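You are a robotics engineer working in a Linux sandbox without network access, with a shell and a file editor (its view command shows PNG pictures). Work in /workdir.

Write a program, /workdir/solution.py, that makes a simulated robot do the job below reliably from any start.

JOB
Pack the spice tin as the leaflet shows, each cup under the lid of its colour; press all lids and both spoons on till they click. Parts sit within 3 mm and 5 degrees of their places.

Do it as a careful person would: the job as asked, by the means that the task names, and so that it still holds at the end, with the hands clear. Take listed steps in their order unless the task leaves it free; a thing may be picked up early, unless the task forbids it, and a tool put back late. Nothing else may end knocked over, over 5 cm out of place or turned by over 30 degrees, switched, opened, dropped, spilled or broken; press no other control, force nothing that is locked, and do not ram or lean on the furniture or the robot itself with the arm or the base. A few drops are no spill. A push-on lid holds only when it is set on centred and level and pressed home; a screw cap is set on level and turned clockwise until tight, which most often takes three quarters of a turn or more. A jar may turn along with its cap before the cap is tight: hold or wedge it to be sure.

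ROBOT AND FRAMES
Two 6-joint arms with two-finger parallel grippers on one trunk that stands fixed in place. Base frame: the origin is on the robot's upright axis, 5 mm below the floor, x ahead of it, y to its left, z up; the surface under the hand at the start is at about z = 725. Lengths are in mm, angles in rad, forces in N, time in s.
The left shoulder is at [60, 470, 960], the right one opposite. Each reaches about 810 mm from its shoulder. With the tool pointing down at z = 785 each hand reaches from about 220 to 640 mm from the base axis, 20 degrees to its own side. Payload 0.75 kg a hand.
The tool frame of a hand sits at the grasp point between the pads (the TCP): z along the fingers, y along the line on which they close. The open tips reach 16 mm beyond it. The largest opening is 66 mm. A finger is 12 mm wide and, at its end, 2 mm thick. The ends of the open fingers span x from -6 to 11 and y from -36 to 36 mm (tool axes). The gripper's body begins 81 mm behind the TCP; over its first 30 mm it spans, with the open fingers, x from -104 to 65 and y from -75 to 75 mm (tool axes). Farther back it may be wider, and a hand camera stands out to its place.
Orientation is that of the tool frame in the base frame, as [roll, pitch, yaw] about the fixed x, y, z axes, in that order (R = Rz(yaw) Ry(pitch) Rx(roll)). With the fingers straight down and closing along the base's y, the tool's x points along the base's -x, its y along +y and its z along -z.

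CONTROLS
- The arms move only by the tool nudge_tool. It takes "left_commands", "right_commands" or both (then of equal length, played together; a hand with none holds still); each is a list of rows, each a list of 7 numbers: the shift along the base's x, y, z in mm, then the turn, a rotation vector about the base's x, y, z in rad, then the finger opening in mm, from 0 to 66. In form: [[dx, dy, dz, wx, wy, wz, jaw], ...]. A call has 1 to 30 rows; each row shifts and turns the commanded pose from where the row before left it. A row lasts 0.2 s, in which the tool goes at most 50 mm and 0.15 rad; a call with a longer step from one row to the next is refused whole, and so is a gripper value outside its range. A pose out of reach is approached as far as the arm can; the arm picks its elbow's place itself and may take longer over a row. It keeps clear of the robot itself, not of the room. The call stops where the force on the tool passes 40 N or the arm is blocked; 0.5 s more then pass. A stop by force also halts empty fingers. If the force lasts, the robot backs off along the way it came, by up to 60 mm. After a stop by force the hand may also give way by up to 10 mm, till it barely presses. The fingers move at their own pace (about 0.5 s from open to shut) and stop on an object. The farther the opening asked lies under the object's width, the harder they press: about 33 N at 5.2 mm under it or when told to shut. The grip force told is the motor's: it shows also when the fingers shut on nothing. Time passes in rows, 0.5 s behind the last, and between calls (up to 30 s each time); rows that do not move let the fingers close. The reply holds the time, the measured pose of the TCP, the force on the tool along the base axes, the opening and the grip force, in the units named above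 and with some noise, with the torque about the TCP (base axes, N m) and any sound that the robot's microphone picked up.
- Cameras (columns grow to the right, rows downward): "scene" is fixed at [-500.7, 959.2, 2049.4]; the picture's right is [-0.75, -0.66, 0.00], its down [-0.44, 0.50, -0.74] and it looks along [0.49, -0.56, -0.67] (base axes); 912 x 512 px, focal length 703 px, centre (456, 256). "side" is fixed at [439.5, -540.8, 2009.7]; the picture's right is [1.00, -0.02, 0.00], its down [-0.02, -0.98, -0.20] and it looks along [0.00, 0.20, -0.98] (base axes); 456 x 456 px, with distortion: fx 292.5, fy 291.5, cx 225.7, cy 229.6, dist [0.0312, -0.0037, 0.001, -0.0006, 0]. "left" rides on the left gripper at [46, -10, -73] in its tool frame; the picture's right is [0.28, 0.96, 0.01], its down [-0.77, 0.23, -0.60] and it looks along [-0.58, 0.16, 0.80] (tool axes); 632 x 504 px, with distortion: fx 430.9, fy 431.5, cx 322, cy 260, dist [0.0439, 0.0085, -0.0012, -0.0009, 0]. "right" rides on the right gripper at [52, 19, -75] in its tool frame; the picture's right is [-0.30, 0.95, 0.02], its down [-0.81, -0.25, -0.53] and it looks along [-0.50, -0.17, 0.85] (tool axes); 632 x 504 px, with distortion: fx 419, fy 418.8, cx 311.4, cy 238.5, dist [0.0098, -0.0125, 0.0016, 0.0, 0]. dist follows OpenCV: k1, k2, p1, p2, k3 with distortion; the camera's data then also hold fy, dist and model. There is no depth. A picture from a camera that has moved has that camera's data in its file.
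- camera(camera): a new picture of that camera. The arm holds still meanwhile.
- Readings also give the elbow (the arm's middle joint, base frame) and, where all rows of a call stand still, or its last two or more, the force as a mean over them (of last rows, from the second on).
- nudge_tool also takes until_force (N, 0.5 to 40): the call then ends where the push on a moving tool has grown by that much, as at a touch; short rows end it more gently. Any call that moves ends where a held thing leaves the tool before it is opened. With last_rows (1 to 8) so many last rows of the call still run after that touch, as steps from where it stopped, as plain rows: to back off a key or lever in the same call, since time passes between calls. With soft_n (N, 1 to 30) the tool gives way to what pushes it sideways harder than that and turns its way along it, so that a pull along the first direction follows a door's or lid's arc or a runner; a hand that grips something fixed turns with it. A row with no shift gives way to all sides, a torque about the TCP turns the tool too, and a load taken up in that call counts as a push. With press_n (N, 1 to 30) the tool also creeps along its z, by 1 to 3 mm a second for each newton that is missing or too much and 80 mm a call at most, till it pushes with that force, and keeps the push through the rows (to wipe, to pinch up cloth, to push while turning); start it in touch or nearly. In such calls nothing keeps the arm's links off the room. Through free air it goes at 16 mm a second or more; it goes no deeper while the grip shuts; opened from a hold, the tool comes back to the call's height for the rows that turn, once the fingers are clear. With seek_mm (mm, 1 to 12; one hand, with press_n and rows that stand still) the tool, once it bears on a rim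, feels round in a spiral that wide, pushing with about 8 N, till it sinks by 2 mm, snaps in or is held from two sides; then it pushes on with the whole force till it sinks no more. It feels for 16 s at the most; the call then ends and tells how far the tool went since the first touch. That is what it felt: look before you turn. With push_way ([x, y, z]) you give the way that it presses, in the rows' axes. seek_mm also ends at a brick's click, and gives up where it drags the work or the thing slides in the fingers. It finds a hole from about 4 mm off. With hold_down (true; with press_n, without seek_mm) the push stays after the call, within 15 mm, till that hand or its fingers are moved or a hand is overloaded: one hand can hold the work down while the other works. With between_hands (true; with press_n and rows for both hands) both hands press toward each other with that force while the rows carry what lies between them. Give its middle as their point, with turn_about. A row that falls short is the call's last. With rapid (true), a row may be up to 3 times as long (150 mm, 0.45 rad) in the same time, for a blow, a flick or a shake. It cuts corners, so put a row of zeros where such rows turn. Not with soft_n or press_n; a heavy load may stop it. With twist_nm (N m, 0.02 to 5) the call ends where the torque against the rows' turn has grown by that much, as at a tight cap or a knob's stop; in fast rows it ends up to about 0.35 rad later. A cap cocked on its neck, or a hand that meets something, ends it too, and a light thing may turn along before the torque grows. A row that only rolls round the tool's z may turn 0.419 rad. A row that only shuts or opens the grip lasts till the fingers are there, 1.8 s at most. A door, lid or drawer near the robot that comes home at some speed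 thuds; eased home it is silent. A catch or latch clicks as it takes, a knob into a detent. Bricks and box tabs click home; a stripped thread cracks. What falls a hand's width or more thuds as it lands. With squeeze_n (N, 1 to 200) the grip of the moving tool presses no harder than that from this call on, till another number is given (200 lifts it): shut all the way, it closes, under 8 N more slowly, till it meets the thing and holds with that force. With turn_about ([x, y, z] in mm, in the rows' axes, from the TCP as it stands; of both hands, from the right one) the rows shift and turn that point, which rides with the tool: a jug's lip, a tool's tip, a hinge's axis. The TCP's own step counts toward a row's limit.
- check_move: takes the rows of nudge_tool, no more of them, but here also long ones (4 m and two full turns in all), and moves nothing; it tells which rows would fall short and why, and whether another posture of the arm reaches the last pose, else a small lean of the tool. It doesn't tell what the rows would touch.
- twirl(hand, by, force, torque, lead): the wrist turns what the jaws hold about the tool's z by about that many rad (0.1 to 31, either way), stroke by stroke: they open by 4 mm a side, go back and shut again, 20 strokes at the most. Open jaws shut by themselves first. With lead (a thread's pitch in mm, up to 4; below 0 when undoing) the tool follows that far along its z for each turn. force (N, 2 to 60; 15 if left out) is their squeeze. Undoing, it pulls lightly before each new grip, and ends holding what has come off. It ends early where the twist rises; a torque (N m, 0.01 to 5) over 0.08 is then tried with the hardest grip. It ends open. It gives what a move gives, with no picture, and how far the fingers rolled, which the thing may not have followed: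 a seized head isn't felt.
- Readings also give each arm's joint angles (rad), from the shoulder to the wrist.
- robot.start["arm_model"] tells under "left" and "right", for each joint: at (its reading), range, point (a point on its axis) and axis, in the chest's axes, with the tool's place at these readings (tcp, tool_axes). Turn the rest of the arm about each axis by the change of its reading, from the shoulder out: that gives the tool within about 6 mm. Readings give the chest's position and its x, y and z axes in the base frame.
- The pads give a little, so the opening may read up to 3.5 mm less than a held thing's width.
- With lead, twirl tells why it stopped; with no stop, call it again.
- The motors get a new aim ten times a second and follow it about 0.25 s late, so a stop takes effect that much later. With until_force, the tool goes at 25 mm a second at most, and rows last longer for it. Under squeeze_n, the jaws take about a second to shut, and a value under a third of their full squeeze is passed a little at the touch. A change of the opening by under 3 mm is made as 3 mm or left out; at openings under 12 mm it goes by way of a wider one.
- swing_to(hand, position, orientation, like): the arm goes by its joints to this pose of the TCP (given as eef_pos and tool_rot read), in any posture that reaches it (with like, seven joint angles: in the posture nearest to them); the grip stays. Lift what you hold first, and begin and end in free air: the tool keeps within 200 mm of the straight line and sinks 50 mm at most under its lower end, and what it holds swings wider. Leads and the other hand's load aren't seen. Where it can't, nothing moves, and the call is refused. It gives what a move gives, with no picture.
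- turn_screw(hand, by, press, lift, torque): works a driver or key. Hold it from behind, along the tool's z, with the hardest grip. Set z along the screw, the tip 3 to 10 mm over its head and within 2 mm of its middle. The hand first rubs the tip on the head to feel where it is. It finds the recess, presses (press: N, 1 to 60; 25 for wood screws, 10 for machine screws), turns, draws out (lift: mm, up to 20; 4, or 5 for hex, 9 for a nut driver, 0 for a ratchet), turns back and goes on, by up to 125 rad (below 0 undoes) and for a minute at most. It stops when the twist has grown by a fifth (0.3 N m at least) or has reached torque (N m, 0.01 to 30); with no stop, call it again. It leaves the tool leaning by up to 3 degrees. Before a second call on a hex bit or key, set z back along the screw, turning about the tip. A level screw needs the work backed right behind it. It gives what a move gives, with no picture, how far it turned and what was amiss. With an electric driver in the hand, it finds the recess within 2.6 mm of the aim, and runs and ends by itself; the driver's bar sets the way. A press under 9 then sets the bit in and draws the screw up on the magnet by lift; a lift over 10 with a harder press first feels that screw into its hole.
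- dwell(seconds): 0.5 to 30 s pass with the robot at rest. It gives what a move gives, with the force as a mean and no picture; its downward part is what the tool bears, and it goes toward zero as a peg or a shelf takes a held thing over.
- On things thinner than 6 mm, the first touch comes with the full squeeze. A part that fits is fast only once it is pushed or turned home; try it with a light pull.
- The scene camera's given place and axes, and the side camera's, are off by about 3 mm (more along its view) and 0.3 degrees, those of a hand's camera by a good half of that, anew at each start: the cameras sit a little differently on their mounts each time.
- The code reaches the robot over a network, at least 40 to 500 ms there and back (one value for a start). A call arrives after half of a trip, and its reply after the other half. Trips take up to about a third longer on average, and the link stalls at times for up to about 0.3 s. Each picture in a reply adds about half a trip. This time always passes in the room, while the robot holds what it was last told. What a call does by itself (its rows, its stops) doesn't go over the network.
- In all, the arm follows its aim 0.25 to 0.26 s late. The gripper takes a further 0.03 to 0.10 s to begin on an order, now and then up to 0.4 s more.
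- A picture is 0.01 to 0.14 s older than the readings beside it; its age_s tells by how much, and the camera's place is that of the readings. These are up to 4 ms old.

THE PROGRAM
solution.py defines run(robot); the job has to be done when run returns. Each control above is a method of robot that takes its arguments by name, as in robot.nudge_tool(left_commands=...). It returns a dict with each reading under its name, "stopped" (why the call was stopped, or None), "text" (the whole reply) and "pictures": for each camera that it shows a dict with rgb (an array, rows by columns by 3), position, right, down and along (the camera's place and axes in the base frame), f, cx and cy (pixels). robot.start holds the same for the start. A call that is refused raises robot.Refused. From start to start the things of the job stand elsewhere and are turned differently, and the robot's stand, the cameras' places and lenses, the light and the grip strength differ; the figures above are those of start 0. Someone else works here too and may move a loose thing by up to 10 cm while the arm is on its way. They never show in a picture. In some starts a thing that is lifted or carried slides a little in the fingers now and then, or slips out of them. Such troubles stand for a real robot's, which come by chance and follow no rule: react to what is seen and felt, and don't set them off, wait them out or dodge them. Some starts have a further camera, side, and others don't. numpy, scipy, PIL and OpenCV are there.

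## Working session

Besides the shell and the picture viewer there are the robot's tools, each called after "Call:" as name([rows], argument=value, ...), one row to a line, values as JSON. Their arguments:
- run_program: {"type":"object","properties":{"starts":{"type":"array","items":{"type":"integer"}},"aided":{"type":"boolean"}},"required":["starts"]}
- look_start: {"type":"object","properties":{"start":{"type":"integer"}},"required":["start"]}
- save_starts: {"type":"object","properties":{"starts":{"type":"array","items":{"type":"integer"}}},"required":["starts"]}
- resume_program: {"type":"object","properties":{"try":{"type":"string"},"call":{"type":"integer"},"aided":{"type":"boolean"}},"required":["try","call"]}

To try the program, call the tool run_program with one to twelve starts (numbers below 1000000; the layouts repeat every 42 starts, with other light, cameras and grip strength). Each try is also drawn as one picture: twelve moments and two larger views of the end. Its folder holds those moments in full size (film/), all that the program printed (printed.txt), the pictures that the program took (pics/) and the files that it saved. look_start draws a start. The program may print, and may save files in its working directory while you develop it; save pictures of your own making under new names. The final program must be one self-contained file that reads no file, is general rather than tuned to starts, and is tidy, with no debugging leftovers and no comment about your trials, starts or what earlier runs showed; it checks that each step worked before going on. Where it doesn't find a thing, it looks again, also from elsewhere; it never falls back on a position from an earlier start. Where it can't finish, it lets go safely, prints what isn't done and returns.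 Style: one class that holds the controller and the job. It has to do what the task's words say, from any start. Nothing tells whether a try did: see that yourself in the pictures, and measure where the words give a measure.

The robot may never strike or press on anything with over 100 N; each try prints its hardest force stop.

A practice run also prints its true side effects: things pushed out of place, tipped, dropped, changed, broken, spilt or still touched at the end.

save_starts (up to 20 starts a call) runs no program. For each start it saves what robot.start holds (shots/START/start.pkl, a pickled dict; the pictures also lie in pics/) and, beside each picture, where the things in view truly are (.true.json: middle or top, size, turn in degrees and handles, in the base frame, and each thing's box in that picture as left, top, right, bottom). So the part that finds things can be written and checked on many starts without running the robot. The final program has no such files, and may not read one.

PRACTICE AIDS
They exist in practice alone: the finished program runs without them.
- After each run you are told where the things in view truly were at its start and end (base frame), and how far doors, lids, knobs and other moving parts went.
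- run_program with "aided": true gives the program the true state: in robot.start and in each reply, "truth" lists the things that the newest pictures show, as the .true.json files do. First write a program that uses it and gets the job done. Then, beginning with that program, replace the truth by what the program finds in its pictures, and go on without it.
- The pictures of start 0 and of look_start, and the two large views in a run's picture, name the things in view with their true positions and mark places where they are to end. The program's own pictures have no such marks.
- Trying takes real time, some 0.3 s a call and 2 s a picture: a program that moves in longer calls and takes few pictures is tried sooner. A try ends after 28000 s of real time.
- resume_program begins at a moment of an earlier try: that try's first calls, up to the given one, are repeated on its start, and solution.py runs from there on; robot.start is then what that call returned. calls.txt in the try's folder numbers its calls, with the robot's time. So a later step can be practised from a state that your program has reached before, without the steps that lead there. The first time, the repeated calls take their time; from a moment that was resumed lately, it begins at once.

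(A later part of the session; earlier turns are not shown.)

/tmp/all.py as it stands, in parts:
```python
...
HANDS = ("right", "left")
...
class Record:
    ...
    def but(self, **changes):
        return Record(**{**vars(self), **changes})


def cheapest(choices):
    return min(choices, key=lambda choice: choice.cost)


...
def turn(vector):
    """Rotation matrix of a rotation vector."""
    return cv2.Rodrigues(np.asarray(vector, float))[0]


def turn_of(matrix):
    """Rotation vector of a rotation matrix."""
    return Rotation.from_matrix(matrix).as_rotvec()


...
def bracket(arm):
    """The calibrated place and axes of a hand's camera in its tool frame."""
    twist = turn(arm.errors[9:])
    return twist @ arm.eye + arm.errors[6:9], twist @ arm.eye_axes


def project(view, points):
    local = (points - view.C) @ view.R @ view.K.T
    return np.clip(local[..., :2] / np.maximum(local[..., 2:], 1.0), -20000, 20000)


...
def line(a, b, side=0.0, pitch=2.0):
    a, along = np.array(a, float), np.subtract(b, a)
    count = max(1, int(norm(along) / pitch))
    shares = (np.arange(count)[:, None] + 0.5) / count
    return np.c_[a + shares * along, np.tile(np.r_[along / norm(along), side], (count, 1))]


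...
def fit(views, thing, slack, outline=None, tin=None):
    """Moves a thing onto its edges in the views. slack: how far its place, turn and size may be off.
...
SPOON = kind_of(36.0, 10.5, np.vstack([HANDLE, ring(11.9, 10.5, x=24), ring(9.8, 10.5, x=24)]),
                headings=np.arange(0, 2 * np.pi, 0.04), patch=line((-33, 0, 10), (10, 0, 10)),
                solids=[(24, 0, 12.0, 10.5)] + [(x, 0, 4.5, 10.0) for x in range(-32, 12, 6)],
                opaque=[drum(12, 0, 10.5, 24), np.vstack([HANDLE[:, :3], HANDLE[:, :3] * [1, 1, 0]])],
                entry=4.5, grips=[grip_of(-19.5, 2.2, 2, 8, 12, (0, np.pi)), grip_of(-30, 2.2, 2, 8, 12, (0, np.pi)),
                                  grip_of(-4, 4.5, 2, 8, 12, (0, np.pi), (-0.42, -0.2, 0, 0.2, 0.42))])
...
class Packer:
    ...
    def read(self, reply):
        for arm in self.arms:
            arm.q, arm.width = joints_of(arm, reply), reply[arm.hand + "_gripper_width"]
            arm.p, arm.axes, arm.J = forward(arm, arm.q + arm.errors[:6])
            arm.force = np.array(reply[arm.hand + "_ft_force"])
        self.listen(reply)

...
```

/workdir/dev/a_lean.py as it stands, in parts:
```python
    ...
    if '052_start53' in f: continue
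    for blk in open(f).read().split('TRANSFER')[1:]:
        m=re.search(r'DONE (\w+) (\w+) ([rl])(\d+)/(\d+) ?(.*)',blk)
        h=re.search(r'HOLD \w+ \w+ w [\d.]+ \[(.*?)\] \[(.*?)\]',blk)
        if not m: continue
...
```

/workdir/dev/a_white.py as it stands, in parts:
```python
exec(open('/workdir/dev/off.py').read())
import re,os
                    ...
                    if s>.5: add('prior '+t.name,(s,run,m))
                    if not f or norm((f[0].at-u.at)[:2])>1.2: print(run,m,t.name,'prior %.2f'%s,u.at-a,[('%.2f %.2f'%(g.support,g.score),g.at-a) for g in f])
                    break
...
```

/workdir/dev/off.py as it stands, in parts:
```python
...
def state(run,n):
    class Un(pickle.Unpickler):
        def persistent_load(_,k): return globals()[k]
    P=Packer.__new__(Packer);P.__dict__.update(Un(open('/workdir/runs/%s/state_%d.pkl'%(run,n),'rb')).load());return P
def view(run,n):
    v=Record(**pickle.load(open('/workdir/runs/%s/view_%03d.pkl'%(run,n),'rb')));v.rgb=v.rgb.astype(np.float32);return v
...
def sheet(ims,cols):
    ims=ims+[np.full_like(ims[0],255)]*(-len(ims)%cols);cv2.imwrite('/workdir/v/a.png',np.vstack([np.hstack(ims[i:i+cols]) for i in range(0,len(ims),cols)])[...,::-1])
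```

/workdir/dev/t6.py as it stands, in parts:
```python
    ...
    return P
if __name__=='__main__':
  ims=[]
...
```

View /workdir/v/a.png

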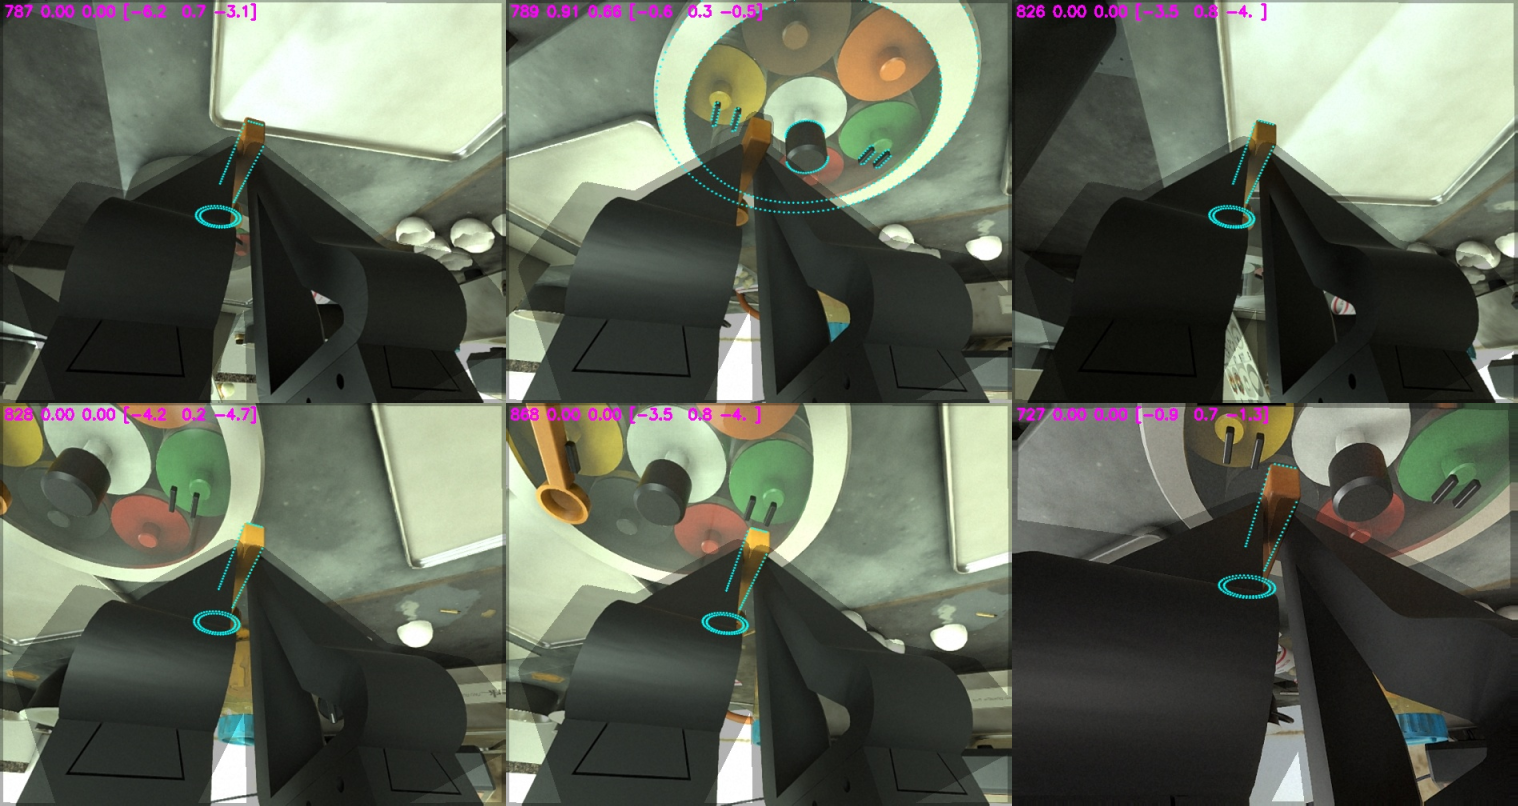

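```bash
cd /workdir && diff dev/src_v5/e_parts.py src/e_parts.py; grep -n "def hide_fingers" -A14 src/*.py; grep -n "def hide" -A10 src/b_geom.py | head -30; for r in runs/05[0-5]_*; do grep -h "HOLD.*spoon" $r/trace.txt | sed "s|^|$(basename $r)|" ; done | cut -c1-120 | awk 'NR%2==0' | tail -70
```

```text
src/b_geom.py:230:def hide_fingers(view, margin):
src/b_geom.py-231-    for finger in finger_corners(view.width) @ view.axes.T + view.p:
src/b_geom.py-232-        for i in range(len(finger) - 1):
src/b_geom.py-233-            hide(view, np.vstack(finger[i:i + 2]), margin)
src/b_geom.py-234-
src/b_geom.py-235-
src/b_geom.py-236-def sample(view, pixels):
src/b_geom.py-237-    """Colours at a grid of pixels, and which of them are in sight."""
src/b_geom.py-238-    pixels = pixels.astype(np.float32)
src/b_geom.py-239-    return (cv2.remap(view.rgb, pixels, None, cv2.INTER_LINEAR, borderMode=cv2.BORDER_REPLICATE),
src/b_geom.py-240-            cv2.remap(view.clear, pixels, None, cv2.INTER_NEAREST) > 0)
206:def hide(view, corners, margin):
207-    """Marks what a convex body covers in a view as not to be looked at."""
208-    hull = cv2.convexHull(project(view, corners).round().astype(np.int32))
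209-    cv2.fillConvexPoly(view.clear, hull, 0)
210-    cv2.polylines(view.clear, [hull], True, 0, 2 * margin + 1)
211-
212-
213-def finger_corners(opening):
214-    """Corners by finger, section and corner, in tool axes."""
215-    return np.array([[[(x, side * (y + opening / 2), cut[0]) for x in cut[1:3] for y in cut[3:]]
216-                      for cut in FINGER] for side in (-1, 1)])
--
230:def hide_fingers(view, margin):
231-    for finger in finger_corners(view.width) @ view.axes.T + view.p:
232-        for i in range(len(finger) - 1):
233-            hide(view, np.vstack(finger[i:i + 2]), margin)
234-
235-
236-def sample(view, pixels):
237-    """Colours at a grid of pixels, and which of them are in sight."""
238-    pixels = pixels.astype(np.float32)
239-    return (cv2.remap(view.rgb, pixels, None, cv2.INTER_LINEAR, borderMode=cv2.BORDER_REPLICATE),
240-            cv2.remap(view.clear, pixels, None, cv2.INTER_NEAREST) > 0)
055_start131    796 HOLD first spoon w 6.2 [-0.  -0.   0.1] [ 0.4 -4.7  0.1]
055_start131    858 HOLD second spoon w 6.2 [-0.7 -0.  -0.5] [ 1.6  8.8 -5. ]
055_start131    873 HOLD second spoon w 6.2 [-0. -0. -0.] [ 1.7 -0.3  2.3]
055_start134    725 HOLD second spoon w 6.4 [0. 0. 0.] [0. 0. 0.]
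055_start134    729 HOLD second spoon w 6.4 [0. 0. 0.] [0. 0. 0.]
055_start134    733 HOLD second spoon w 6.4 [0. 0. 0.] [0. 0. 0.]
055_start134    738 HOLD second spoon w 6.4 [0. 0. 0.] [0. 0. 0.]
055_start134    767 HOLD second spoon w 6.4 [ 0.6 -0.2 -0.9] [ 2.5 16.2 -0.9]
055_start134    804 HOLD first spoon w 6.4 [-0.3  0.3  3.1] [-0.3 23.5  0.9]
055_start134    850 HOLD first spoon w 6.4 [ 0.1 -0.1 -0.3] [1.1 3.8 0. ]
055_start135    638 HOLD second spoon w 6.6 [0.2 0.2 2.8] [ 0.4 26.   0.8]
055_start135    690 HOLD first spoon w 6.6 [0. 0. 0.] [0. 0. 0.]
055_start135    694 HOLD first spoon w 6.6 [0. 0. 0.] [0. 0. 0.]
055_start135    698 HOLD first spoon w 6.6 [0. 0. 0.] [0. 0. 0.]
055_start135    703 HOLD first spoon w 6.6 [0. 0. 0.] [0. 0. 0.]
055_start135    732 HOLD first spoon w 6.6 [ 0.1 -0.  -0.2] [ 0.7  1.2 -1.4]
055_start139    720 HOLD second spoon w 6.8 [-0.2 -0.3  0.3] [ -2.5  -4.6 -15.4]
055_start139    752 HOLD first spoon w 6.8 [-0.  -0.   0.1] [-5.4 -0.3 -0.2]
055_start145    746 HOLD first spoon w 7.2 [-0.2  0.1 -0.7] [ 0.9  2.5 -3.6]
055_start145    760 HOLD first spoon w 7.2 [ 0.2 -0.  -0.2] [ 1.5  3.2 -1. ]
055_start145    810 HOLD second spoon w 7.2 [-0.  -0.   0.4] [ 0.3 12.   5. ]
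055_start147    691 HOLD second spoon w 6.5 [-0.1  0.6 -0.5] [ 8.3 -6.9 -0.3]
055_start147    706 HOLD second spoon w 6.5 [ 0.1  0.  -0. ] [ 0.5  3.9 -1.6]
055_start147    742 HOLD first spoon w 6.5 [ 0.1  0.6 -0.1] [4.1 7.2 1.5]
055_start149    787 HOLD first spoon w 6.4 [0. 0. 0.] [0. 0. 0.]
055_start149    826 HOLD second spoon w 6.4 [0. 0. 0.] [0. 0. 0.]
055_start149    830 HOLD second spoon w 6.4 [0. 0. 0.] [0. 0. 0.]
055_start149    834 HOLD second spoon w 6.4 [0. 0. 0.] [0. 0. 0.]
055_start149    839 HOLD second spoon w 6.4 [0. 0. 0.] [0. 0. 0.]
055_start149    868 HOLD second spoon w 6.4 [0. 0. 0.] [0. 0. 0.]
055_start149    872 HOLD second spoon w 6.4 [0. 0. 0.] [0. 0. 0.]
055_start149    876 HOLD second spoon w 6.4 [0. 0. 0.] [0. 0. 0.]
055_start149    906 HOLD second spoon w 6.4 [0. 0. 0.] [0. 0. 0.]
055_start149    910 HOLD second spoon w 6.4 [0. 0. 0.] [0. 0. 0.]
055_start149    914 HOLD second spoon w 6.4 [0. 0. 0.] [0. 0. 0.]
055_start149    919 HOLD second spoon w 6.4 [0. 0. 0.] [0. 0. 0.]
055_start149    948 HOLD second spoon w 6.4 [0. 0. 0.] [0. 0. 0.]
055_start149    952 HOLD second spoon w 6.4 [0. 0. 0.] [0. 0. 0.]
055_start149    956 HOLD second spoon w 6.4 [0. 0. 0.] [0. 0. 0.]
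055_start149    986 HOLD second spoon w 6.4 [0. 0. 0.] [0. 0. 0.]
055_start149    990 HOLD second spoon w 6.4 [0. 0. 0.] [0. 0. 0.]
055_start149    994 HOLD second spoon w 6.4 [0. 0. 0.] [0. 0. 0.]
055_start149    999 HOLD second spoon w 6.4 [0. 0. 0.] [0. 0. 0.]
055_start149    1028 HOLD second spoon w 6.4 [0. 0. 0.] [0. 0. 0.]
055_start149    1032 HOLD second spoon w 6.4 [0. 0. 0.] [0. 0. 0.]
055_start149    1036 HOLD second spoon w 6.4 [0. 0. 0.] [0. 0. 0.]
055_start149    1066 HOLD second spoon w 6.4 [0. 0. 0.] [0. 0. 0.]
055_start149    1070 HOLD second spoon w 6.4 [0. 0. 0.] [0. 0. 0.]
055_start149    1074 HOLD second spoon w 6.4 [0. 0. 0.] [0. 0. 0.]
055_start149    1079 HOLD second spoon w 6.4 [0. 0. 0.] [0. 0. 0.]
055_start149    1108 HOLD second spoon w 6.4 [0. 0. 0.] [0. 0. 0.]
055_start149    1112 HOLD second spoon w 6.4 [0. 0. 0.] [0. 0. 0.]
055_start149    1116 HOLD second spoon w 6.4 [0. 0. 0.] [0. 0. 0.]
055_start149    1146 HOLD second spoon w 6.4 [0. 0. 0.] [0. 0. 0.]
055_start149    1150 HOLD second spoon w 6.4 [0. 0. 0.] [0. 0. 0.]
055_start149    1154 HOLD second spoon w 6.4 [0. 0. 0.] [0. 0. 0.]
055_start149    1159 HOLD second spoon w 6.4 [0. 0. 0.] [0. 0. 0.]
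055_start149    1188 HOLD second spoon w 6.4 [0. 0. 0.] [0. 0. 0.]
055_start149    1192 HOLD second spoon w 6.4 [0. 0. 0.] [0. 0. 0.]
055_start149    1196 HOLD second spoon w 6.4 [0. 0. 0.] [0. 0. 0.]
055_start155    702 HOLD second spoon w 6.8 [-0.9 -0.1 -0.4] [-2.3 -2.4  5. ]
055_start155    741 HOLD first spoon w 6.8 [0. 0. 0.] [0. 0. 0.]
055_start155    760 HOLD first spoon w 6.8 [-0.1  0.   0.2] [ 1.9 -5.7 -0.7]
055_start156    743 HOLD second spoon w 6.6 [-0.  -0.  -0.2] [ 5.7 -1.6  1.4]
055_start156    757 HOLD second spoon w 6.6 [0.  0.  0.1] [-4.6  6.5  1.8]
055_start156    800 HOLD first spoon w 6.6 [ 0.1  0.  -0.1] [ 5.9  4.  -1.3]
055_start156    815 HOLD first spoon w 6.6 [ 0.  -0.  -0.1] [ 1.1  1.6 -0.6]
055_start161    669 HOLD first spoon w 6.6 [ 0.3 -0.4 -0.9] [ 2.9 -3.3  7.4]
055_start161    706 HOLD second spoon w 6.6 [0. 0. 0.] [0. 0. 0.]
055_start161    725 HOLD second spoon w 6.6 [ 0.2 -0.  -0.3] [ 1.2  5.1 -0.8]
```

```bash
cd /workdir && python -c "
exec(open('dev/off.py').read())
ims=[]
for run,n,c in [('055_start149',826,(316,175)),('055_start149',828,(316,175)),('055_start134',727,(340,105)),('055_start135',692,None),('055_start155',741,None),('055_start161',706,None)]:
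    try: v=view(run,n)
    except Exception as e: print(e); continue
    c=project(v,v.p+v.axes@[14,0,14]).astype(int)
    im=(v.rgb*(0.7+0.3*v.clear[...,None])).astype(np.uint8)[max(0,c[1]-55):max(0,c[1]-55)+110,c[0]-55:c[0]+55]
    ims.append(cv2.resize(im,None,fx=4,fy=4,interpolation=cv2.INTER_CUBIC))
sheet(ims,3)"
```

```text
(no output)
```

View /workdir/v/a.png

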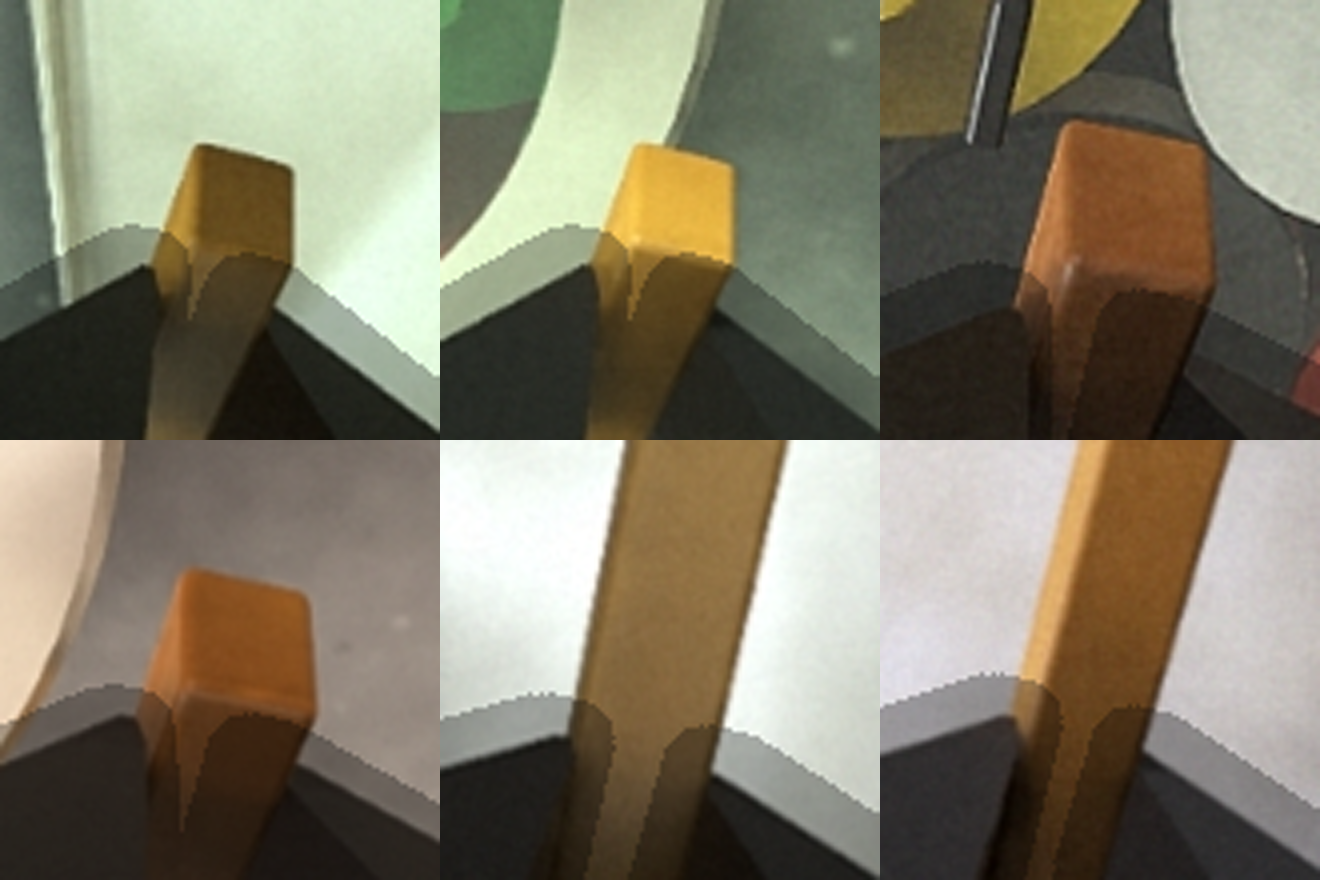

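```bash
cd /workdir && cat > dev/a_end.py <<'E'
exec(open('/workdir/dev/off.py').read())
import re,os
END=np.vstack([line((-35.7,y,1),(-35.7,y,9),0,1.3) for y in (-3.8,3.8)])
def cases():
    for d in sorted(glob.glob('/workdir/runs/05[2-5]_*')):
        run=d.split('/')[-1];H=[]
        for l in open(d+'/trace.txt'):
            if 'TRANSFER' in l: H=[]
            if 'HOLD' in l and 'spoon' in l:
                a,b=[np.array(x.split(),float) for x in re.findall(r'\[(.*?)\]',l)];H.append((int(l.split()[0]),a,b))
            if 'DONE' in l and H:
                P=state(run,int(l.split()[0]));v=view(run,H[0][0]);arm=P.arms[HANDS.index(v.hand)];h,R=arm.hold,arm.hold_axes
                for _,a,b in H[::-1]: h=h-a;R=turn(-b/1e3)@R
                if arm.grip.x==-19.5: yield run,P,arm,h,R,[x[0] for x in H[:2]]
if __name__=='__main__':
  for run,P,arm,h,R,ns in cases():
    if R[0,0]>0: continue
    for n in ns:
        v=view(run,n);eye,lens=bracket(arm);out=''
        for o in (SPOON.mark,np.vstack([SPOON.mark,END])):
            trials=[P.spoons[0].but(at=h-s*v.axes[2],axes=R) for s in (0,0,4,8)]
            for d,t in enumerate(trials):
                sl=[2.6,0.8,3,0.02,0.08,0.015,0] if d else [1.3,0.7,1.5,0.015,0.04,0.012,0]
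                t.s,t.n=fit([v.but(C=eye,R=lens)],t,sl,o);t.cost=0.035*np.sqrt(d)-t.s;t.d=d
            t=cheapest(trials);out+=' | %d %.2f %2d %-18s %4.0f'%(t.d,t.s,t.n*len(o),(t.at-h).round(1),1e3*turn_of(t.axes@R.T)[1])
        print(run[1:3],run[9:],n,v.hand[0],'%.2f %.2f'%(P.size,R[2,0]),out)
E
python dev/a_end.py
```

```text
52 32 589 l 1.06 0.18  | 0 1.00 16 [ 0.  -0.3 -0.6]      6 | 0 1.00 27 [-0.1 -0.3 -0.4]      3
52 32 591 l 1.06 0.18  | 0 1.00 15 [-0.6 -0.2  0.2]    -15 | 0 0.81 27 [-0.1 -0.4 -0.4]      2
52 32 641 l 1.06 0.30  | 0 1.00 14 [-0.1 -0.3 -0.4]      3 | 0 0.88 26 [-0.2 -0.2 -0.3]     -0
52 32 643 l 1.06 0.30  | 0 1.00 14 [-0.2 -0.3 -0.4]      1 | 0 0.81 26 [-0.1 -0.3 -0.4]      2
52 33 653 l 0.98 -0.06  | 0 0.93 60 [-0.6  0.4  0. ]     -7 | 0 0.93 72 [-0.6  0.4 -0. ]     -6
52 33 655 l 0.98 -0.06  | 0 0.93 59 [-0.7  0.4  0.2]    -11 | 0 0.93 71 [-0.6  0.4  0.1]     -9
52 33 690 l 0.98 0.06  | 0 0.91 55 [0.  0.5 0.2]        -1 | 0 0.93 67 [-0.   0.5  0.3]     -3
52 33 692 l 0.98 0.06  | 0 0.87 55 [0.1 0.5 0.1]         2 | 0 0.90 67 [ 0.2  0.5 -0. ]      4
52 37 622 l 0.99 0.18  | 0 0.91 55 [-0.7  0.1 -0.3]     -7 | 0 0.85 67 [-0.7  0.1 -0.4]     -6
52 37 624 l 0.99 0.18  | 0 0.91 55 [-0.6  0.1 -0.4]     -5 | 0 0.93 67 [-0.6  0.1 -0.4]     -6
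52 37 686 l 0.99 0.00  | 0 0.91 58 [0.3 0.1 0. ]        -3 | 0 0.87 70 [ 0.3  0.1 -0. ]     -2
52 37 688 l 0.99 0.00  | 0 0.93 58 [0.3 0.1 0. ]        -4 | 0 0.91 70 [ 0.3  0.1 -0. ]     -3
52 37 731 l 0.99 0.18  | 0 0.95 55 [ 0.  -0.1 -0.3]     -5 | 0 0.94 68 [-0.1 -0.  -0.1]     -9
52 37 733 l 0.99 0.18  | 0 0.93 56 [ 0.1 -0.1 -0.3]     -5 | 0 0.94 68 [ 0.  -0.1 -0.3]     -6
52 38 706 l 0.94 0.24  | 0 0.89 57 [ 0.1 -0.2 -0.3]      1 | 0 0.88 69 [ 0.  -0.2 -0.2]     -0
52 38 708 l 0.94 0.24  | 0 0.76 58 [ 0.  -0.3 -0.2]      2 | 0 0.74 69 [-0.  -0.3 -0.1]      1
52 38 740 l 0.94 0.18  | 0 0.93 59 [-0.6 -0.1 -0.4]     -6 | 0 0.90 71 [-0.7 -0.2 -0.3]     -7
52 38 742 l 0.94 0.18  | 0 0.72 58 [ 0.1 -0.2  0.8]     40 | 0 0.71 70 [-0.  -0.2  1.1]     36
52 45 656 l 0.97 0.18  | 0 0.90 63 [-0.2  0.7 -0.3]     -0 | 0 0.88 75 [-0.2  0.7 -0.3]     -0
52 45 658 l 0.97 0.18  | 0 0.94 63 [-0.1  0.7 -0.4]      3 | 0 0.89 75 [-0.2  0.6 -0.2]     -1
52 45 699 l 0.97 0.30  | 1 0.93 58 [-1.2  0.7 -0.1]     -3 | 0 0.87 68 [-1.   0.7 -0.4]      1
52 45 701 l 0.97 0.30  | 0 0.89 55 [-0.8  0.7 -0.7]      5 | 0 0.90 67 [-0.8  0.6 -0.7]      6
52 52 749 l 0.94 0.00  | 0 0.86 57 [-0.3  0.1  0.3]     -8 | 0 0.90 68 [-0.2  0.   0.2]     -6
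52 52 751 l 0.94 0.00  | 0 0.79 56 [-0.1 -0.   0.1]     -2 | 0 0.74 68 [-0.2 -0.   0.1]     -2
52 52 792 l 0.94 0.12  | 0 0.91 54 [-0.3 -0.  -0.7]     -2 | 0 0.92 66 [-0.3 -0.  -0.7]     -2
52 52 794 l 0.94 0.12  | 0 0.69 54 [-0.4 -0.1 -0.4]     -6 | 0 0.71 65 [-0.1 -0.1 -0.9]      2
52 57 703 r 1.05 0.24  | 0 0.89 63 [ 0.4  0.1 -0.5]      1 | 0 0.84 75 [ 0.4  0.2 -0.5]      2
52 57 705 r 1.05 0.24  | 0 0.89 63 [ 0.1 -0.1  0.1]     -5 | 0 0.92 75 [ 0.5  0.2 -0.5]      2
52 58 705 l 0.98 0.30  | 0 1.00 13 [ 0.3  0.2 -0.4]      6 | 0 0.92 25 [ 0.4  0.2 -0.5]      6
52 58 707 l 0.98 0.30  | 0 1.00 13 [ 0.4  0.2 -0.6]      7 | 0 0.76 25 [ 0.4  0.3 -0.5]      6
52 58 745 l 0.98 0.46  | 2 0.76 17 [3.3 0.9 1.8]       -11 | 0 0.87 23 [-0.5  0.2  0. ]      8
52 58 747 l 0.98 0.46  | 3 0.56 16 [2.2 1.3 4.6]        30 | 0 0.83 23 [-0.6  0.3 -0.1]      7
53 31 995 l 1.05 0.41  | 0 0.75 56 [0.7 0.2 0.2]       -37 | 0 0.73 66 [ 1.5  0.2 -0.9]    -24
53 31 998 l 1.05 0.41  | 2 0.59 56 [-1.6  0.5  2. ]     12 | 1 0.79 67 [ 3.1 -0.2 -3. ]      5
53 42 906 r 1.00 -0.00  | 0 1.00 12 [ 0.1 -0.2 -0.5]     13 | 0 0.88 24 [ 0.1 -0.2 -0.5]     14
53 42 908 r 1.00 -0.00  | 0 1.00 12 [ 0.1 -0.2 -0.6]     14 | 1 0.83 24 [ 0.3 -0.1 -0.9]     25
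53 53 670 l 1.04 0.00  | 0 0.95 64 [-0.2  0.6 -0.6]      2 | 0 0.93 76 [-0.1  0.7 -0.7]      3
53 53 672 l 1.04 0.00  | 0 0.94 64 [-0.1  0.6 -0.7]      2 | 0 0.87 76 [-0.   0.6 -0.8]      4
53 61 708 l 1.03 0.35  | 0 0.79 53 [ 0.1 -0.  -0.5]     -1 | 0 0.80 65 [ 0.2 -0.1 -0.7]      0
53 61 710 l 1.03 0.35  | 0 0.91 53 [ 0.1 -0.1 -0.5]      1 | 0 0.83 65 [ 0.1 -0.1 -0.6]      2
53 61 747 l 1.03 0.30  | 0 0.91 57 [ 0.2  0.  -0.1]     -4 | 0 0.86 69 [ 0.2 -0.  -0.1]     -3
53 61 749 l 1.03 0.30  | 0 0.88 57 [ 0.3  0.  -0.1]     -3 | 0 0.88 69 [ 0.2  0.  -0.1]     -4
53 66 715 l 0.93 0.46  | 0 0.82 40 [-0.1 -0.4 -0.2]     -2 | 0 0.86 51 [-0.1 -0.6 -0.2]     -2
53 66 717 l 0.93 0.46  | 0 0.83 41 [-0.3 -0.6  0.1]     -3 | 0 0.78 51 [-0.5 -0.6  0.5]     -6
53 66 771 l 0.93 0.46  | 0 1.00 39 [-0.4 -0.6  0. ]    -13 | 0 0.91 47 [-0.2 -0.6 -0.2]    -10
53 66 773 l 0.93 0.46  | 0 0.88 40 [-0.3 -0.5  0. ]    -12 | 1 0.83 48 [-0.4 -0.4  0.2]    -14
53 67 888 r 1.05 0.30  | 0 1.00 14 [ 0.1  0.3 -0.4]     13 | 0 0.96 26 [-0.1  0.3 -0.3]      9
53 67 890 r 1.05 0.30  | 1 1.00 14 [ 0.7  0.4 -1.3]     33 | 0 1.00 26 [-0.1  0.2 -0.3]      8
53 67 943 r 1.05 -0.00  | 0 1.00 14 [-0.5  0.1  0.3]     -5 | 0 0.92 26 [-0.4  0.1  0.2]     -0
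53 67 945 r 1.05 -0.00  | 0 1.00 14 [-0.3  0.2  0.2]     -2 | 0 1.00 26 [-0.4  0.2  0.2]    -13
53 69 858 l 0.95 0.46  | 2 0.71 17 [3.8 0.6 1.8]        -8 | 1 1.00 23 [ 0.7 -0.1 -1.3]      3
53 69 860 l 0.95 0.46  | 3 0.62 16 [2.8 0.5 5.3]        41 | 0 0.91 23 [ 0.4 -0.  -0.4]      3
53 70 852 l 1.03 0.51  | 0 0.87 45 [ 0.2  0.4 -0.6]    -17 | 0 0.86 57 [ 0.2  0.4 -0.6]    -17
53 70 854 l 1.03 0.51  | 0 0.87 45 [ 0.2  0.3 -0.5]    -14 | 0 0.88 57 [-0.2  0.4  0.2]    -20
53 70 909 l 1.03 0.46  | 0 0.93 46 [ 0.2  0.4 -0.3]     -9 | 0 0.88 58 [ 0.2  0.4 -0.2]     -9
53 70 911 l 1.03 0.46  | 0 0.78 45 [ 0.3  0.4 -0.3]     -7 | 0 0.82 57 [ 0.4  0.4 -0.5]     -5
53 92 712 l 0.95 0.41  | 0 0.94 47 [ 0.1 -0.4  0.5]    -13 | 0 0.86 57 [ 0.4 -0.4  0. ]     -9
53 92 714 l 0.95 0.41  | 0 0.87 47 [-0.1 -0.4  0.7]    -16 | 1 0.88 58 [ 0.3 -0.4  0.1]    -10
53 92 752 l 0.95 0.35  | 1 0.84 44 [ 0.1  0.1 -0.4]      9 | 0 0.84 56 [-0.1 -0.1 -0.1]      6
53 92 754 l 0.95 0.35  | 0 0.91 43 [ 1.1 -0.4  2.4]     76 | 0 0.83 54 [ 1.1 -0.4  2.5]     74
54 108 771 l 0.93 0.51  | 0 0.95 39 [-0.  -0.5 -0.2]    -14 | 0 0.90 51 [ 0.2 -0.5 -0.6]    -11
54 108 773 l 0.93 0.51  | 0 0.92 38 [-0.5 -0.1  0.1]    -28 | 1 0.80 50 [ 0.  -0.2 -0.4]    -14
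54 108 861 l 0.93 0.46  | 0 0.87 45 [-0.2 -0.1  0. ]     -9 | 0 0.91 54 [-0.2 -0.2  0.2]    -10
54 108 863 l 0.93 0.46  | 0 0.80 44 [-0.1 -0.4 -0. ]     -7 | 0 0.79 56 [-0.3 -0.4  0.2]     -9
54 109 1064 r 1.05 0.24  | 0 1.00 19 [-0.2 -0.2 -1.1]      9 | 0 0.90 31 [-0.3 -0.2 -0.6]     14
54 109 1066 r 1.05 0.24  | 2 1.00 18 [ 0.1 -0.2 -0.4]     31 | 1 0.97 31 [-0.1 -0.1 -0.6]     20
54 109 1098 r 1.05 0.46  | 2 1.00 12 [ 0.8 -0.3  3.1]     54 | 2 0.88 25 [ 1.4 -0.3 -0.7]     33
54 109 1100 r 1.05 0.46  | 3 0.45 22 [ 3.7 -1.1  4.3]    -44 | 0 0.91 22 [ 0.4 -0.1 -0.6]      1
54 109 1132 r 1.05 -0.00  | 1 1.00 15 [ 0.7 -0.1 -0.7]     33 | 0 0.86 28 [ 0.3 -0.2 -0.3]     11
54 109 1134 r 1.05 -0.00  | 0 1.00 17 [ 0.4 -0.1 -0.4]     12 | 0 0.85 27 [ 0.3 -0.1 -0.4]     11
54 112 719 l 1.03 0.46  | 0 0.74 43 [-0.   0.4 -0.9]    -12 | 0 0.71 56 [-0.   0.4 -0.9]    -11
54 112 721 l 1.03 0.46  | 0 0.76 41 [ 0.1  0.4 -1. ]    -10 | 0 0.78 54 [ 0.3  0.4 -1.3]     -7
54 112 787 l 1.03 0.46  | 0 0.73 44 [ 0.3  0.4 -0.6]     -1 | 0 0.71 56 [ 0.1  0.4 -0.3]     -3
54 112 789 l 1.03 0.46  | 0 0.76 42 [ 0.3  0.5 -0.6]     -4 | 0 0.75 53 [ 0.1  0.5 -0.4]     -5
54 115 803 l 1.05 0.41  | 0 0.78 36 [-0.3 -0.2 -0.3]    -10 | 0 0.81 47 [-0.3  0.3 -0.3]    -11
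54 115 806 l 1.05 0.41  | 1 0.89 35 [-0.1  0.2 -0.6]     -6 | 0 0.89 47 [-0.   0.2 -0.6]     -5
54 157 826 l 1.05 0.41  | 0 0.88 51 [ 0.1  0.1 -0.3]     -1 | 1 0.90 62 [ 0.8 -0.1 -1.3]     10
54 157 829 l 1.05 0.41  | 0 0.90 52 [ 0.2 -0.  -0.4]      1 | 0 0.89 64 [ 0.3 -0.  -0.6]      3
54 157 864 l 1.05 0.51  | 0 0.94 50 [ 0.3 -0.1 -0.6]    -10 | 0 0.94 62 [ 0.7 -0.1 -1.1]     -6
54 157 866 l 1.05 0.51  | 0 0.76 48 [ 0.4  0.1 -0.7]    -13 | 0 0.77 61 [ 0.6  0.  -1. ]    -10
54 60 759 r 1.05 -0.18  | 0 1.00 14 [-0.8  0.2 -0.7]     10 | 0 0.81 26 [-0.9  0.2 -0.6]      8
54 60 761 r 1.05 -0.18  | 3 1.00 13 [-2.5 -0.2  5.2]     68 | 0 0.77 26 [-0.9  0.1 -0.6]      5
54 87 761 l 0.97 0.18  | 0 0.92 50 [-0.6  0.3 -0.3]      5 | 0 0.87 62 [-0.7  0.2 -0.2]      5
54 87 763 l 0.97 0.18  | 0 0.84 48 [-0.7  0.4 -0. ]      3 | 0 0.87 62 [-0.5  0.3 -0.3]      7
54 87 815 l 0.97 0.30  | 0 0.89 44 [0.5 0.4 1.1]        51 | 0 0.86 56 [0.5 0.3 1. ]        52
54 87 817 l 0.97 0.30  | 0 0.75 44 [0.5 0.4 1.1]        51 | 0 0.80 56 [0.4 0.3 1.2]        49
55 127 708 r 1.05 0.41  | 0 0.70 50 [-0.3 -0.2 -0.3]     -3 | 0 0.69 62 [-0.1 -0.2 -0.6]     -1
55 127 710 r 1.05 0.41  | 0 0.88 51 [-0.2 -0.3 -0.4]     -1 | 0 0.90 63 [-0.2 -0.3 -0.4]     -0
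55 127 771 l 1.05 0.12  | 0 0.77 57 [-0.3  0.1 -0.3]     -7 | 0 0.74 69 [-0.2  0.  -0.4]     -5
55 127 773 l 1.05 0.12  | 0 0.77 57 [-0.4  0.1 -0.1]     -8 | 0 0.76 70 [-0.2  0.1 -0.4]     -4
55 131 779 l 0.93 -0.12  | 0 0.95 40 [-1.4 -0.1 -0. ]     12 | 0 0.90 52 [-1.4 -0.1 -0. ]     10
55 131 782 l 0.93 -0.12  | 2 0.90 39 [-4.9  0.8  3.4]     -6 | 0 0.90 52 [-1.3 -0.1 -0.2]     12
55 131 858 l 0.93 0.18  | 0 0.86 37 [-0.7  0.  -0.5]      9 | 0 0.84 49 [-0.6  0.  -0.6]     10
55 131 860 l 0.93 0.18  | 0 0.95 37 [-0.6 -0.  -0.6]     11 | 0 0.90 49 [-0.6 -0.  -0.6]     14
55 134 725 l 0.95 0.35  | 0 0.00  0 [0. 0. 0.]            0 | 0 1.00 23 [ 0.2  0.3 -0.5]      7
55 134 727 l 0.95 0.35  | 0 0.00  0 [0. 0. 0.]            0 | 1 0.96 23 [-0.5  0.4  0.6]    -13
55 134 765 l 0.95 0.35  | 1 1.00 12 [-0.8  0.3  0.1]      7 | 0 0.96 24 [-0.5  0.2 -0.4]     18
55 134 767 l 0.95 0.35  | 0 1.00 12 [-0.5  0.2 -0.5]     17 | 0 1.00 24 [-0.9  0.3  0.2]      7
55 134 802 l 0.95 0.30  | 0 0.00  0 [0. 0. 0.]            0 | 0 1.00 24 [ 0.4  0.3 -0.1]      6
55 134 804 l 0.95 0.30  | 0 0.00  0 [0. 0. 0.]            0 | 0 0.96 24 [0.1 0.4 0.3]        -4
55 134 848 l 0.95 0.30  | 0 1.00 15 [-0.1  0.4  0.4]     -9 | 0 1.00 27 [-0.3  0.4  0.6]    -13
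55 134 850 l 0.95 0.30  | 0 1.00 15 [ 0.5  0.2 -0.8]     12 | 0 0.96 27 [-0.2  0.4  0.5]    -11
55 135 636 l 0.97 0.35  | 0 0.00  0 [0. 0. 0.]            0 | 1 0.86 22 [ 1.1 -0.3 -1.3]     12
55 135 638 l 0.97 0.35  | 2 0.62 16 [3.2 0.4 2.2]         2 | 0 0.96 23 [ 0.4 -0.1 -0.1]     -3
55 135 690 l 0.97 0.30  | 0 0.00  0 [0. 0. 0.]            0 | 1 0.86 22 [-0.1 -0.   0.1]     10
55 135 692 l 0.97 0.30  | 0 0.00  0 [0. 0. 0.]            0 | 0 1.00 22 [-0.1 -0.1 -0.2]      7
55 135 730 l 0.97 0.30  | 0 1.00 13 [-0.1 -0.1 -0.2]      5 | 0 0.84 25 [-0.2 -0.   0. ]      7
55 135 732 l 0.97 0.30  | 0 1.00 13 [-0.1 -0.1 -0.3]      5 | 0 0.96 25 [-0.  -0.1 -0.3]      8
55 139 718 l 1.01 0.30  | 0 0.91 57 [-0.8  0.1 -0.1]     -1 | 0 0.86 69 [-0.7  0.1 -0.2]     -0
55 139 720 l 1.01 0.30  | 0 0.90 58 [-0.9 -0.2  0. ]     -4 | 0 0.88 68 [-0.8  0.1 -0.1]     -1
55 145 746 l 1.03 0.35  | 0 1.00 15 [-0.3  0.1 -0.7]      1 | 0 0.85 27 [-0.4  0.1 -0.6]     -2
55 145 748 l 1.03 0.35  | 0 0.87 15 [-0.3  0.  -0.8]      0 | 0 0.89 27 [-0.4  0.  -0.6]     -0
55 145 810 l 1.03 0.30  | 0 1.00 13 [-0.  -0.   0.4]     13 | 0 0.88 25 [-0.  -0.   0.3]     12
55 145 812 l 1.03 0.30  | 0 1.00 13 [-0.1  0.1 -0.4]     -4 | 0 1.00 25 [ 0.   0.1 -0.5]     -1
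55 149 787 l 0.95 0.30  | 0 0.00  0 [-0.6 -0.2 -1. ]     24 | 0 0.78 23 [-1.   0.  -0.3]     18
55 149 789 l 0.95 0.30  | 2 1.00 12 [-1.3  0.3  2.7]     47 | 0 0.74 23 [-0.7 -0.  -0.5]     20
55 149 826 l 0.95 0.30  | 0 0.00  0 [0. 0. 0.]            0 | 2 0.91 22 [-0.4  0.3  2.3]     35
55 149 828 l 0.95 0.30  | 0 0.00  0 [0. 0. 0.]            0 | 0 0.77 22 [-0.3  0.1  0.1]      1
55 149 866 l 0.95 0.30  | 0 0.00  0 [0. 0. 0.]            0 | 2 0.95 20 [-0.6  0.4  2.5]     35
55 149 868 l 0.95 0.30  | 0 0.00  0 [0. 0. 0.]            0 | 0 0.80 20 [-0.3  0.  -0. ]      3
55 149 906 l 0.95 0.30  | 0 0.00  0 [0. 0. 0.]            0 | 2 0.95 22 [-0.4  0.3  2.3]     34
55 149 908 l 0.95 0.30  | 0 0.00  0 [0. 0. 0.]            0 | 0 0.77 22 [-0.3  0.1  0.1]     -0
55 149 946 l 0.95 0.30  | 0 0.00  0 [0. 0. 0.]            0 | 2 0.91 22 [-0.5  0.3  2.3]     31
55 149 948 l 0.95 0.30  | 0 0.00  0 [0. 0. 0.]            0 | 0 0.77 22 [-0.3  0.1  0.1]     -0
55 149 986 l 0.95 0.30  | 0 0.00  0 [0. 0. 0.]            0 | 3 0.90 21 [-0.3  0.5  4.4]     78
55 149 988 l 0.95 0.30  | 0 0.00  0 [0. 0. 0.]            0 | 0 0.76 21 [-0.3  0.1 -0. ]      3
55 149 1026 l 0.95 0.30  | 0 0.00  0 [0. 0. 0.]            0 | 2 0.80 20 [-0.3  0.3  2.2]     41
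55 149 1028 l 0.95 0.30  | 0 0.00  0 [0. 0. 0.]            0 | 0 0.80 20 [-0.3  0.1 -0.1]      4
55 149 1066 l 0.95 0.30  | 0 0.00  0 [0. 0. 0.]            0 | 0 0.91 22 [-0.   0.2  0.1]     -2
55 149 1068 l 0.95 0.30  | 0 0.00  0 [0. 0. 0.]            0 | 0 0.77 22 [-0.1  0.2  0.2]     -4
55 149 1106 l 0.95 0.30  | 0 0.00  0 [0. 0. 0.]            0 | 2 0.95 22 [-0.1  0.3  2.3]     35
55 149 1108 l 0.95 0.30  | 0 0.00  0 [0. 0. 0.]            0 | 0 0.77 22 [-0.2  0.2  0.2]     -2
55 149 1146 l 0.95 0.30  | 0 0.00  0 [0. 0. 0.]            0 | 3 0.91 22 [-0.2  0.4  4.6]     73
55 149 1148 l 0.95 0.30  | 0 0.00  0 [0. 0. 0.]            0 | 0 0.77 22 [-0.2  0.1  0.1]     -1
55 149 1186 l 0.95 0.30  | 0 0.00  0 [0. 0. 0.]            0 | 3 0.91 22 [0.1 0.5 4.7]        66
55 149 1188 l 0.95 0.30  | 0 0.00  0 [0. 0. 0.]            0 | 0 0.77 22 [0.2 0.2 0.4]        -8
55 155 702 l 0.98 0.18  | 0 0.91 65 [-0.9 -0.1 -0.4]     -3 | 0 0.83 77 [-0.9 -0.1 -0.4]     -3
55 155 704 l 0.98 0.18  | 1 0.94 63 [ 0.3 -0.1  0.4]     64 | 0 0.95 75 [ 0.3 -0.1  0.4]     64
55 155 758 l 0.98 0.00  | 0 0.94 68 [-0.9 -0.1  0.1]      1 | 0 0.89 80 [-0.9 -0.1  0.1]      2
55 155 760 l 0.98 0.00  | 0 0.97 68 [-1.  -0.1  0.3]     -3 | 0 0.90 80 [-1.  -0.1  0.2]     -3
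55 161 669 l 0.97 0.18  | 0 0.77 56 [ 0.3 -0.4 -0.9]     -3 | 0 0.74 68 [ 0.4 -0.4 -1.1]     -1
55 161 671 l 0.97 0.18  | 0 0.79 56 [ 0.2 -0.4 -0.8]     -3 | 0 0.78 68 [ 0.4 -0.4 -1. ]     -0
55 161 723 l 0.97 0.18  | 0 0.81 58 [-0.6 -0.3 -0.8]    -11 | 0 0.77 70 [-0.4 -0.3 -1.1]     -7
55 161 725 l 0.97 0.18  | 0 0.86 58 [-0.4 -0.3 -1.1]     -6 | 0 0.84 69 [-0.6 -0.3 -0.8]    -10
```

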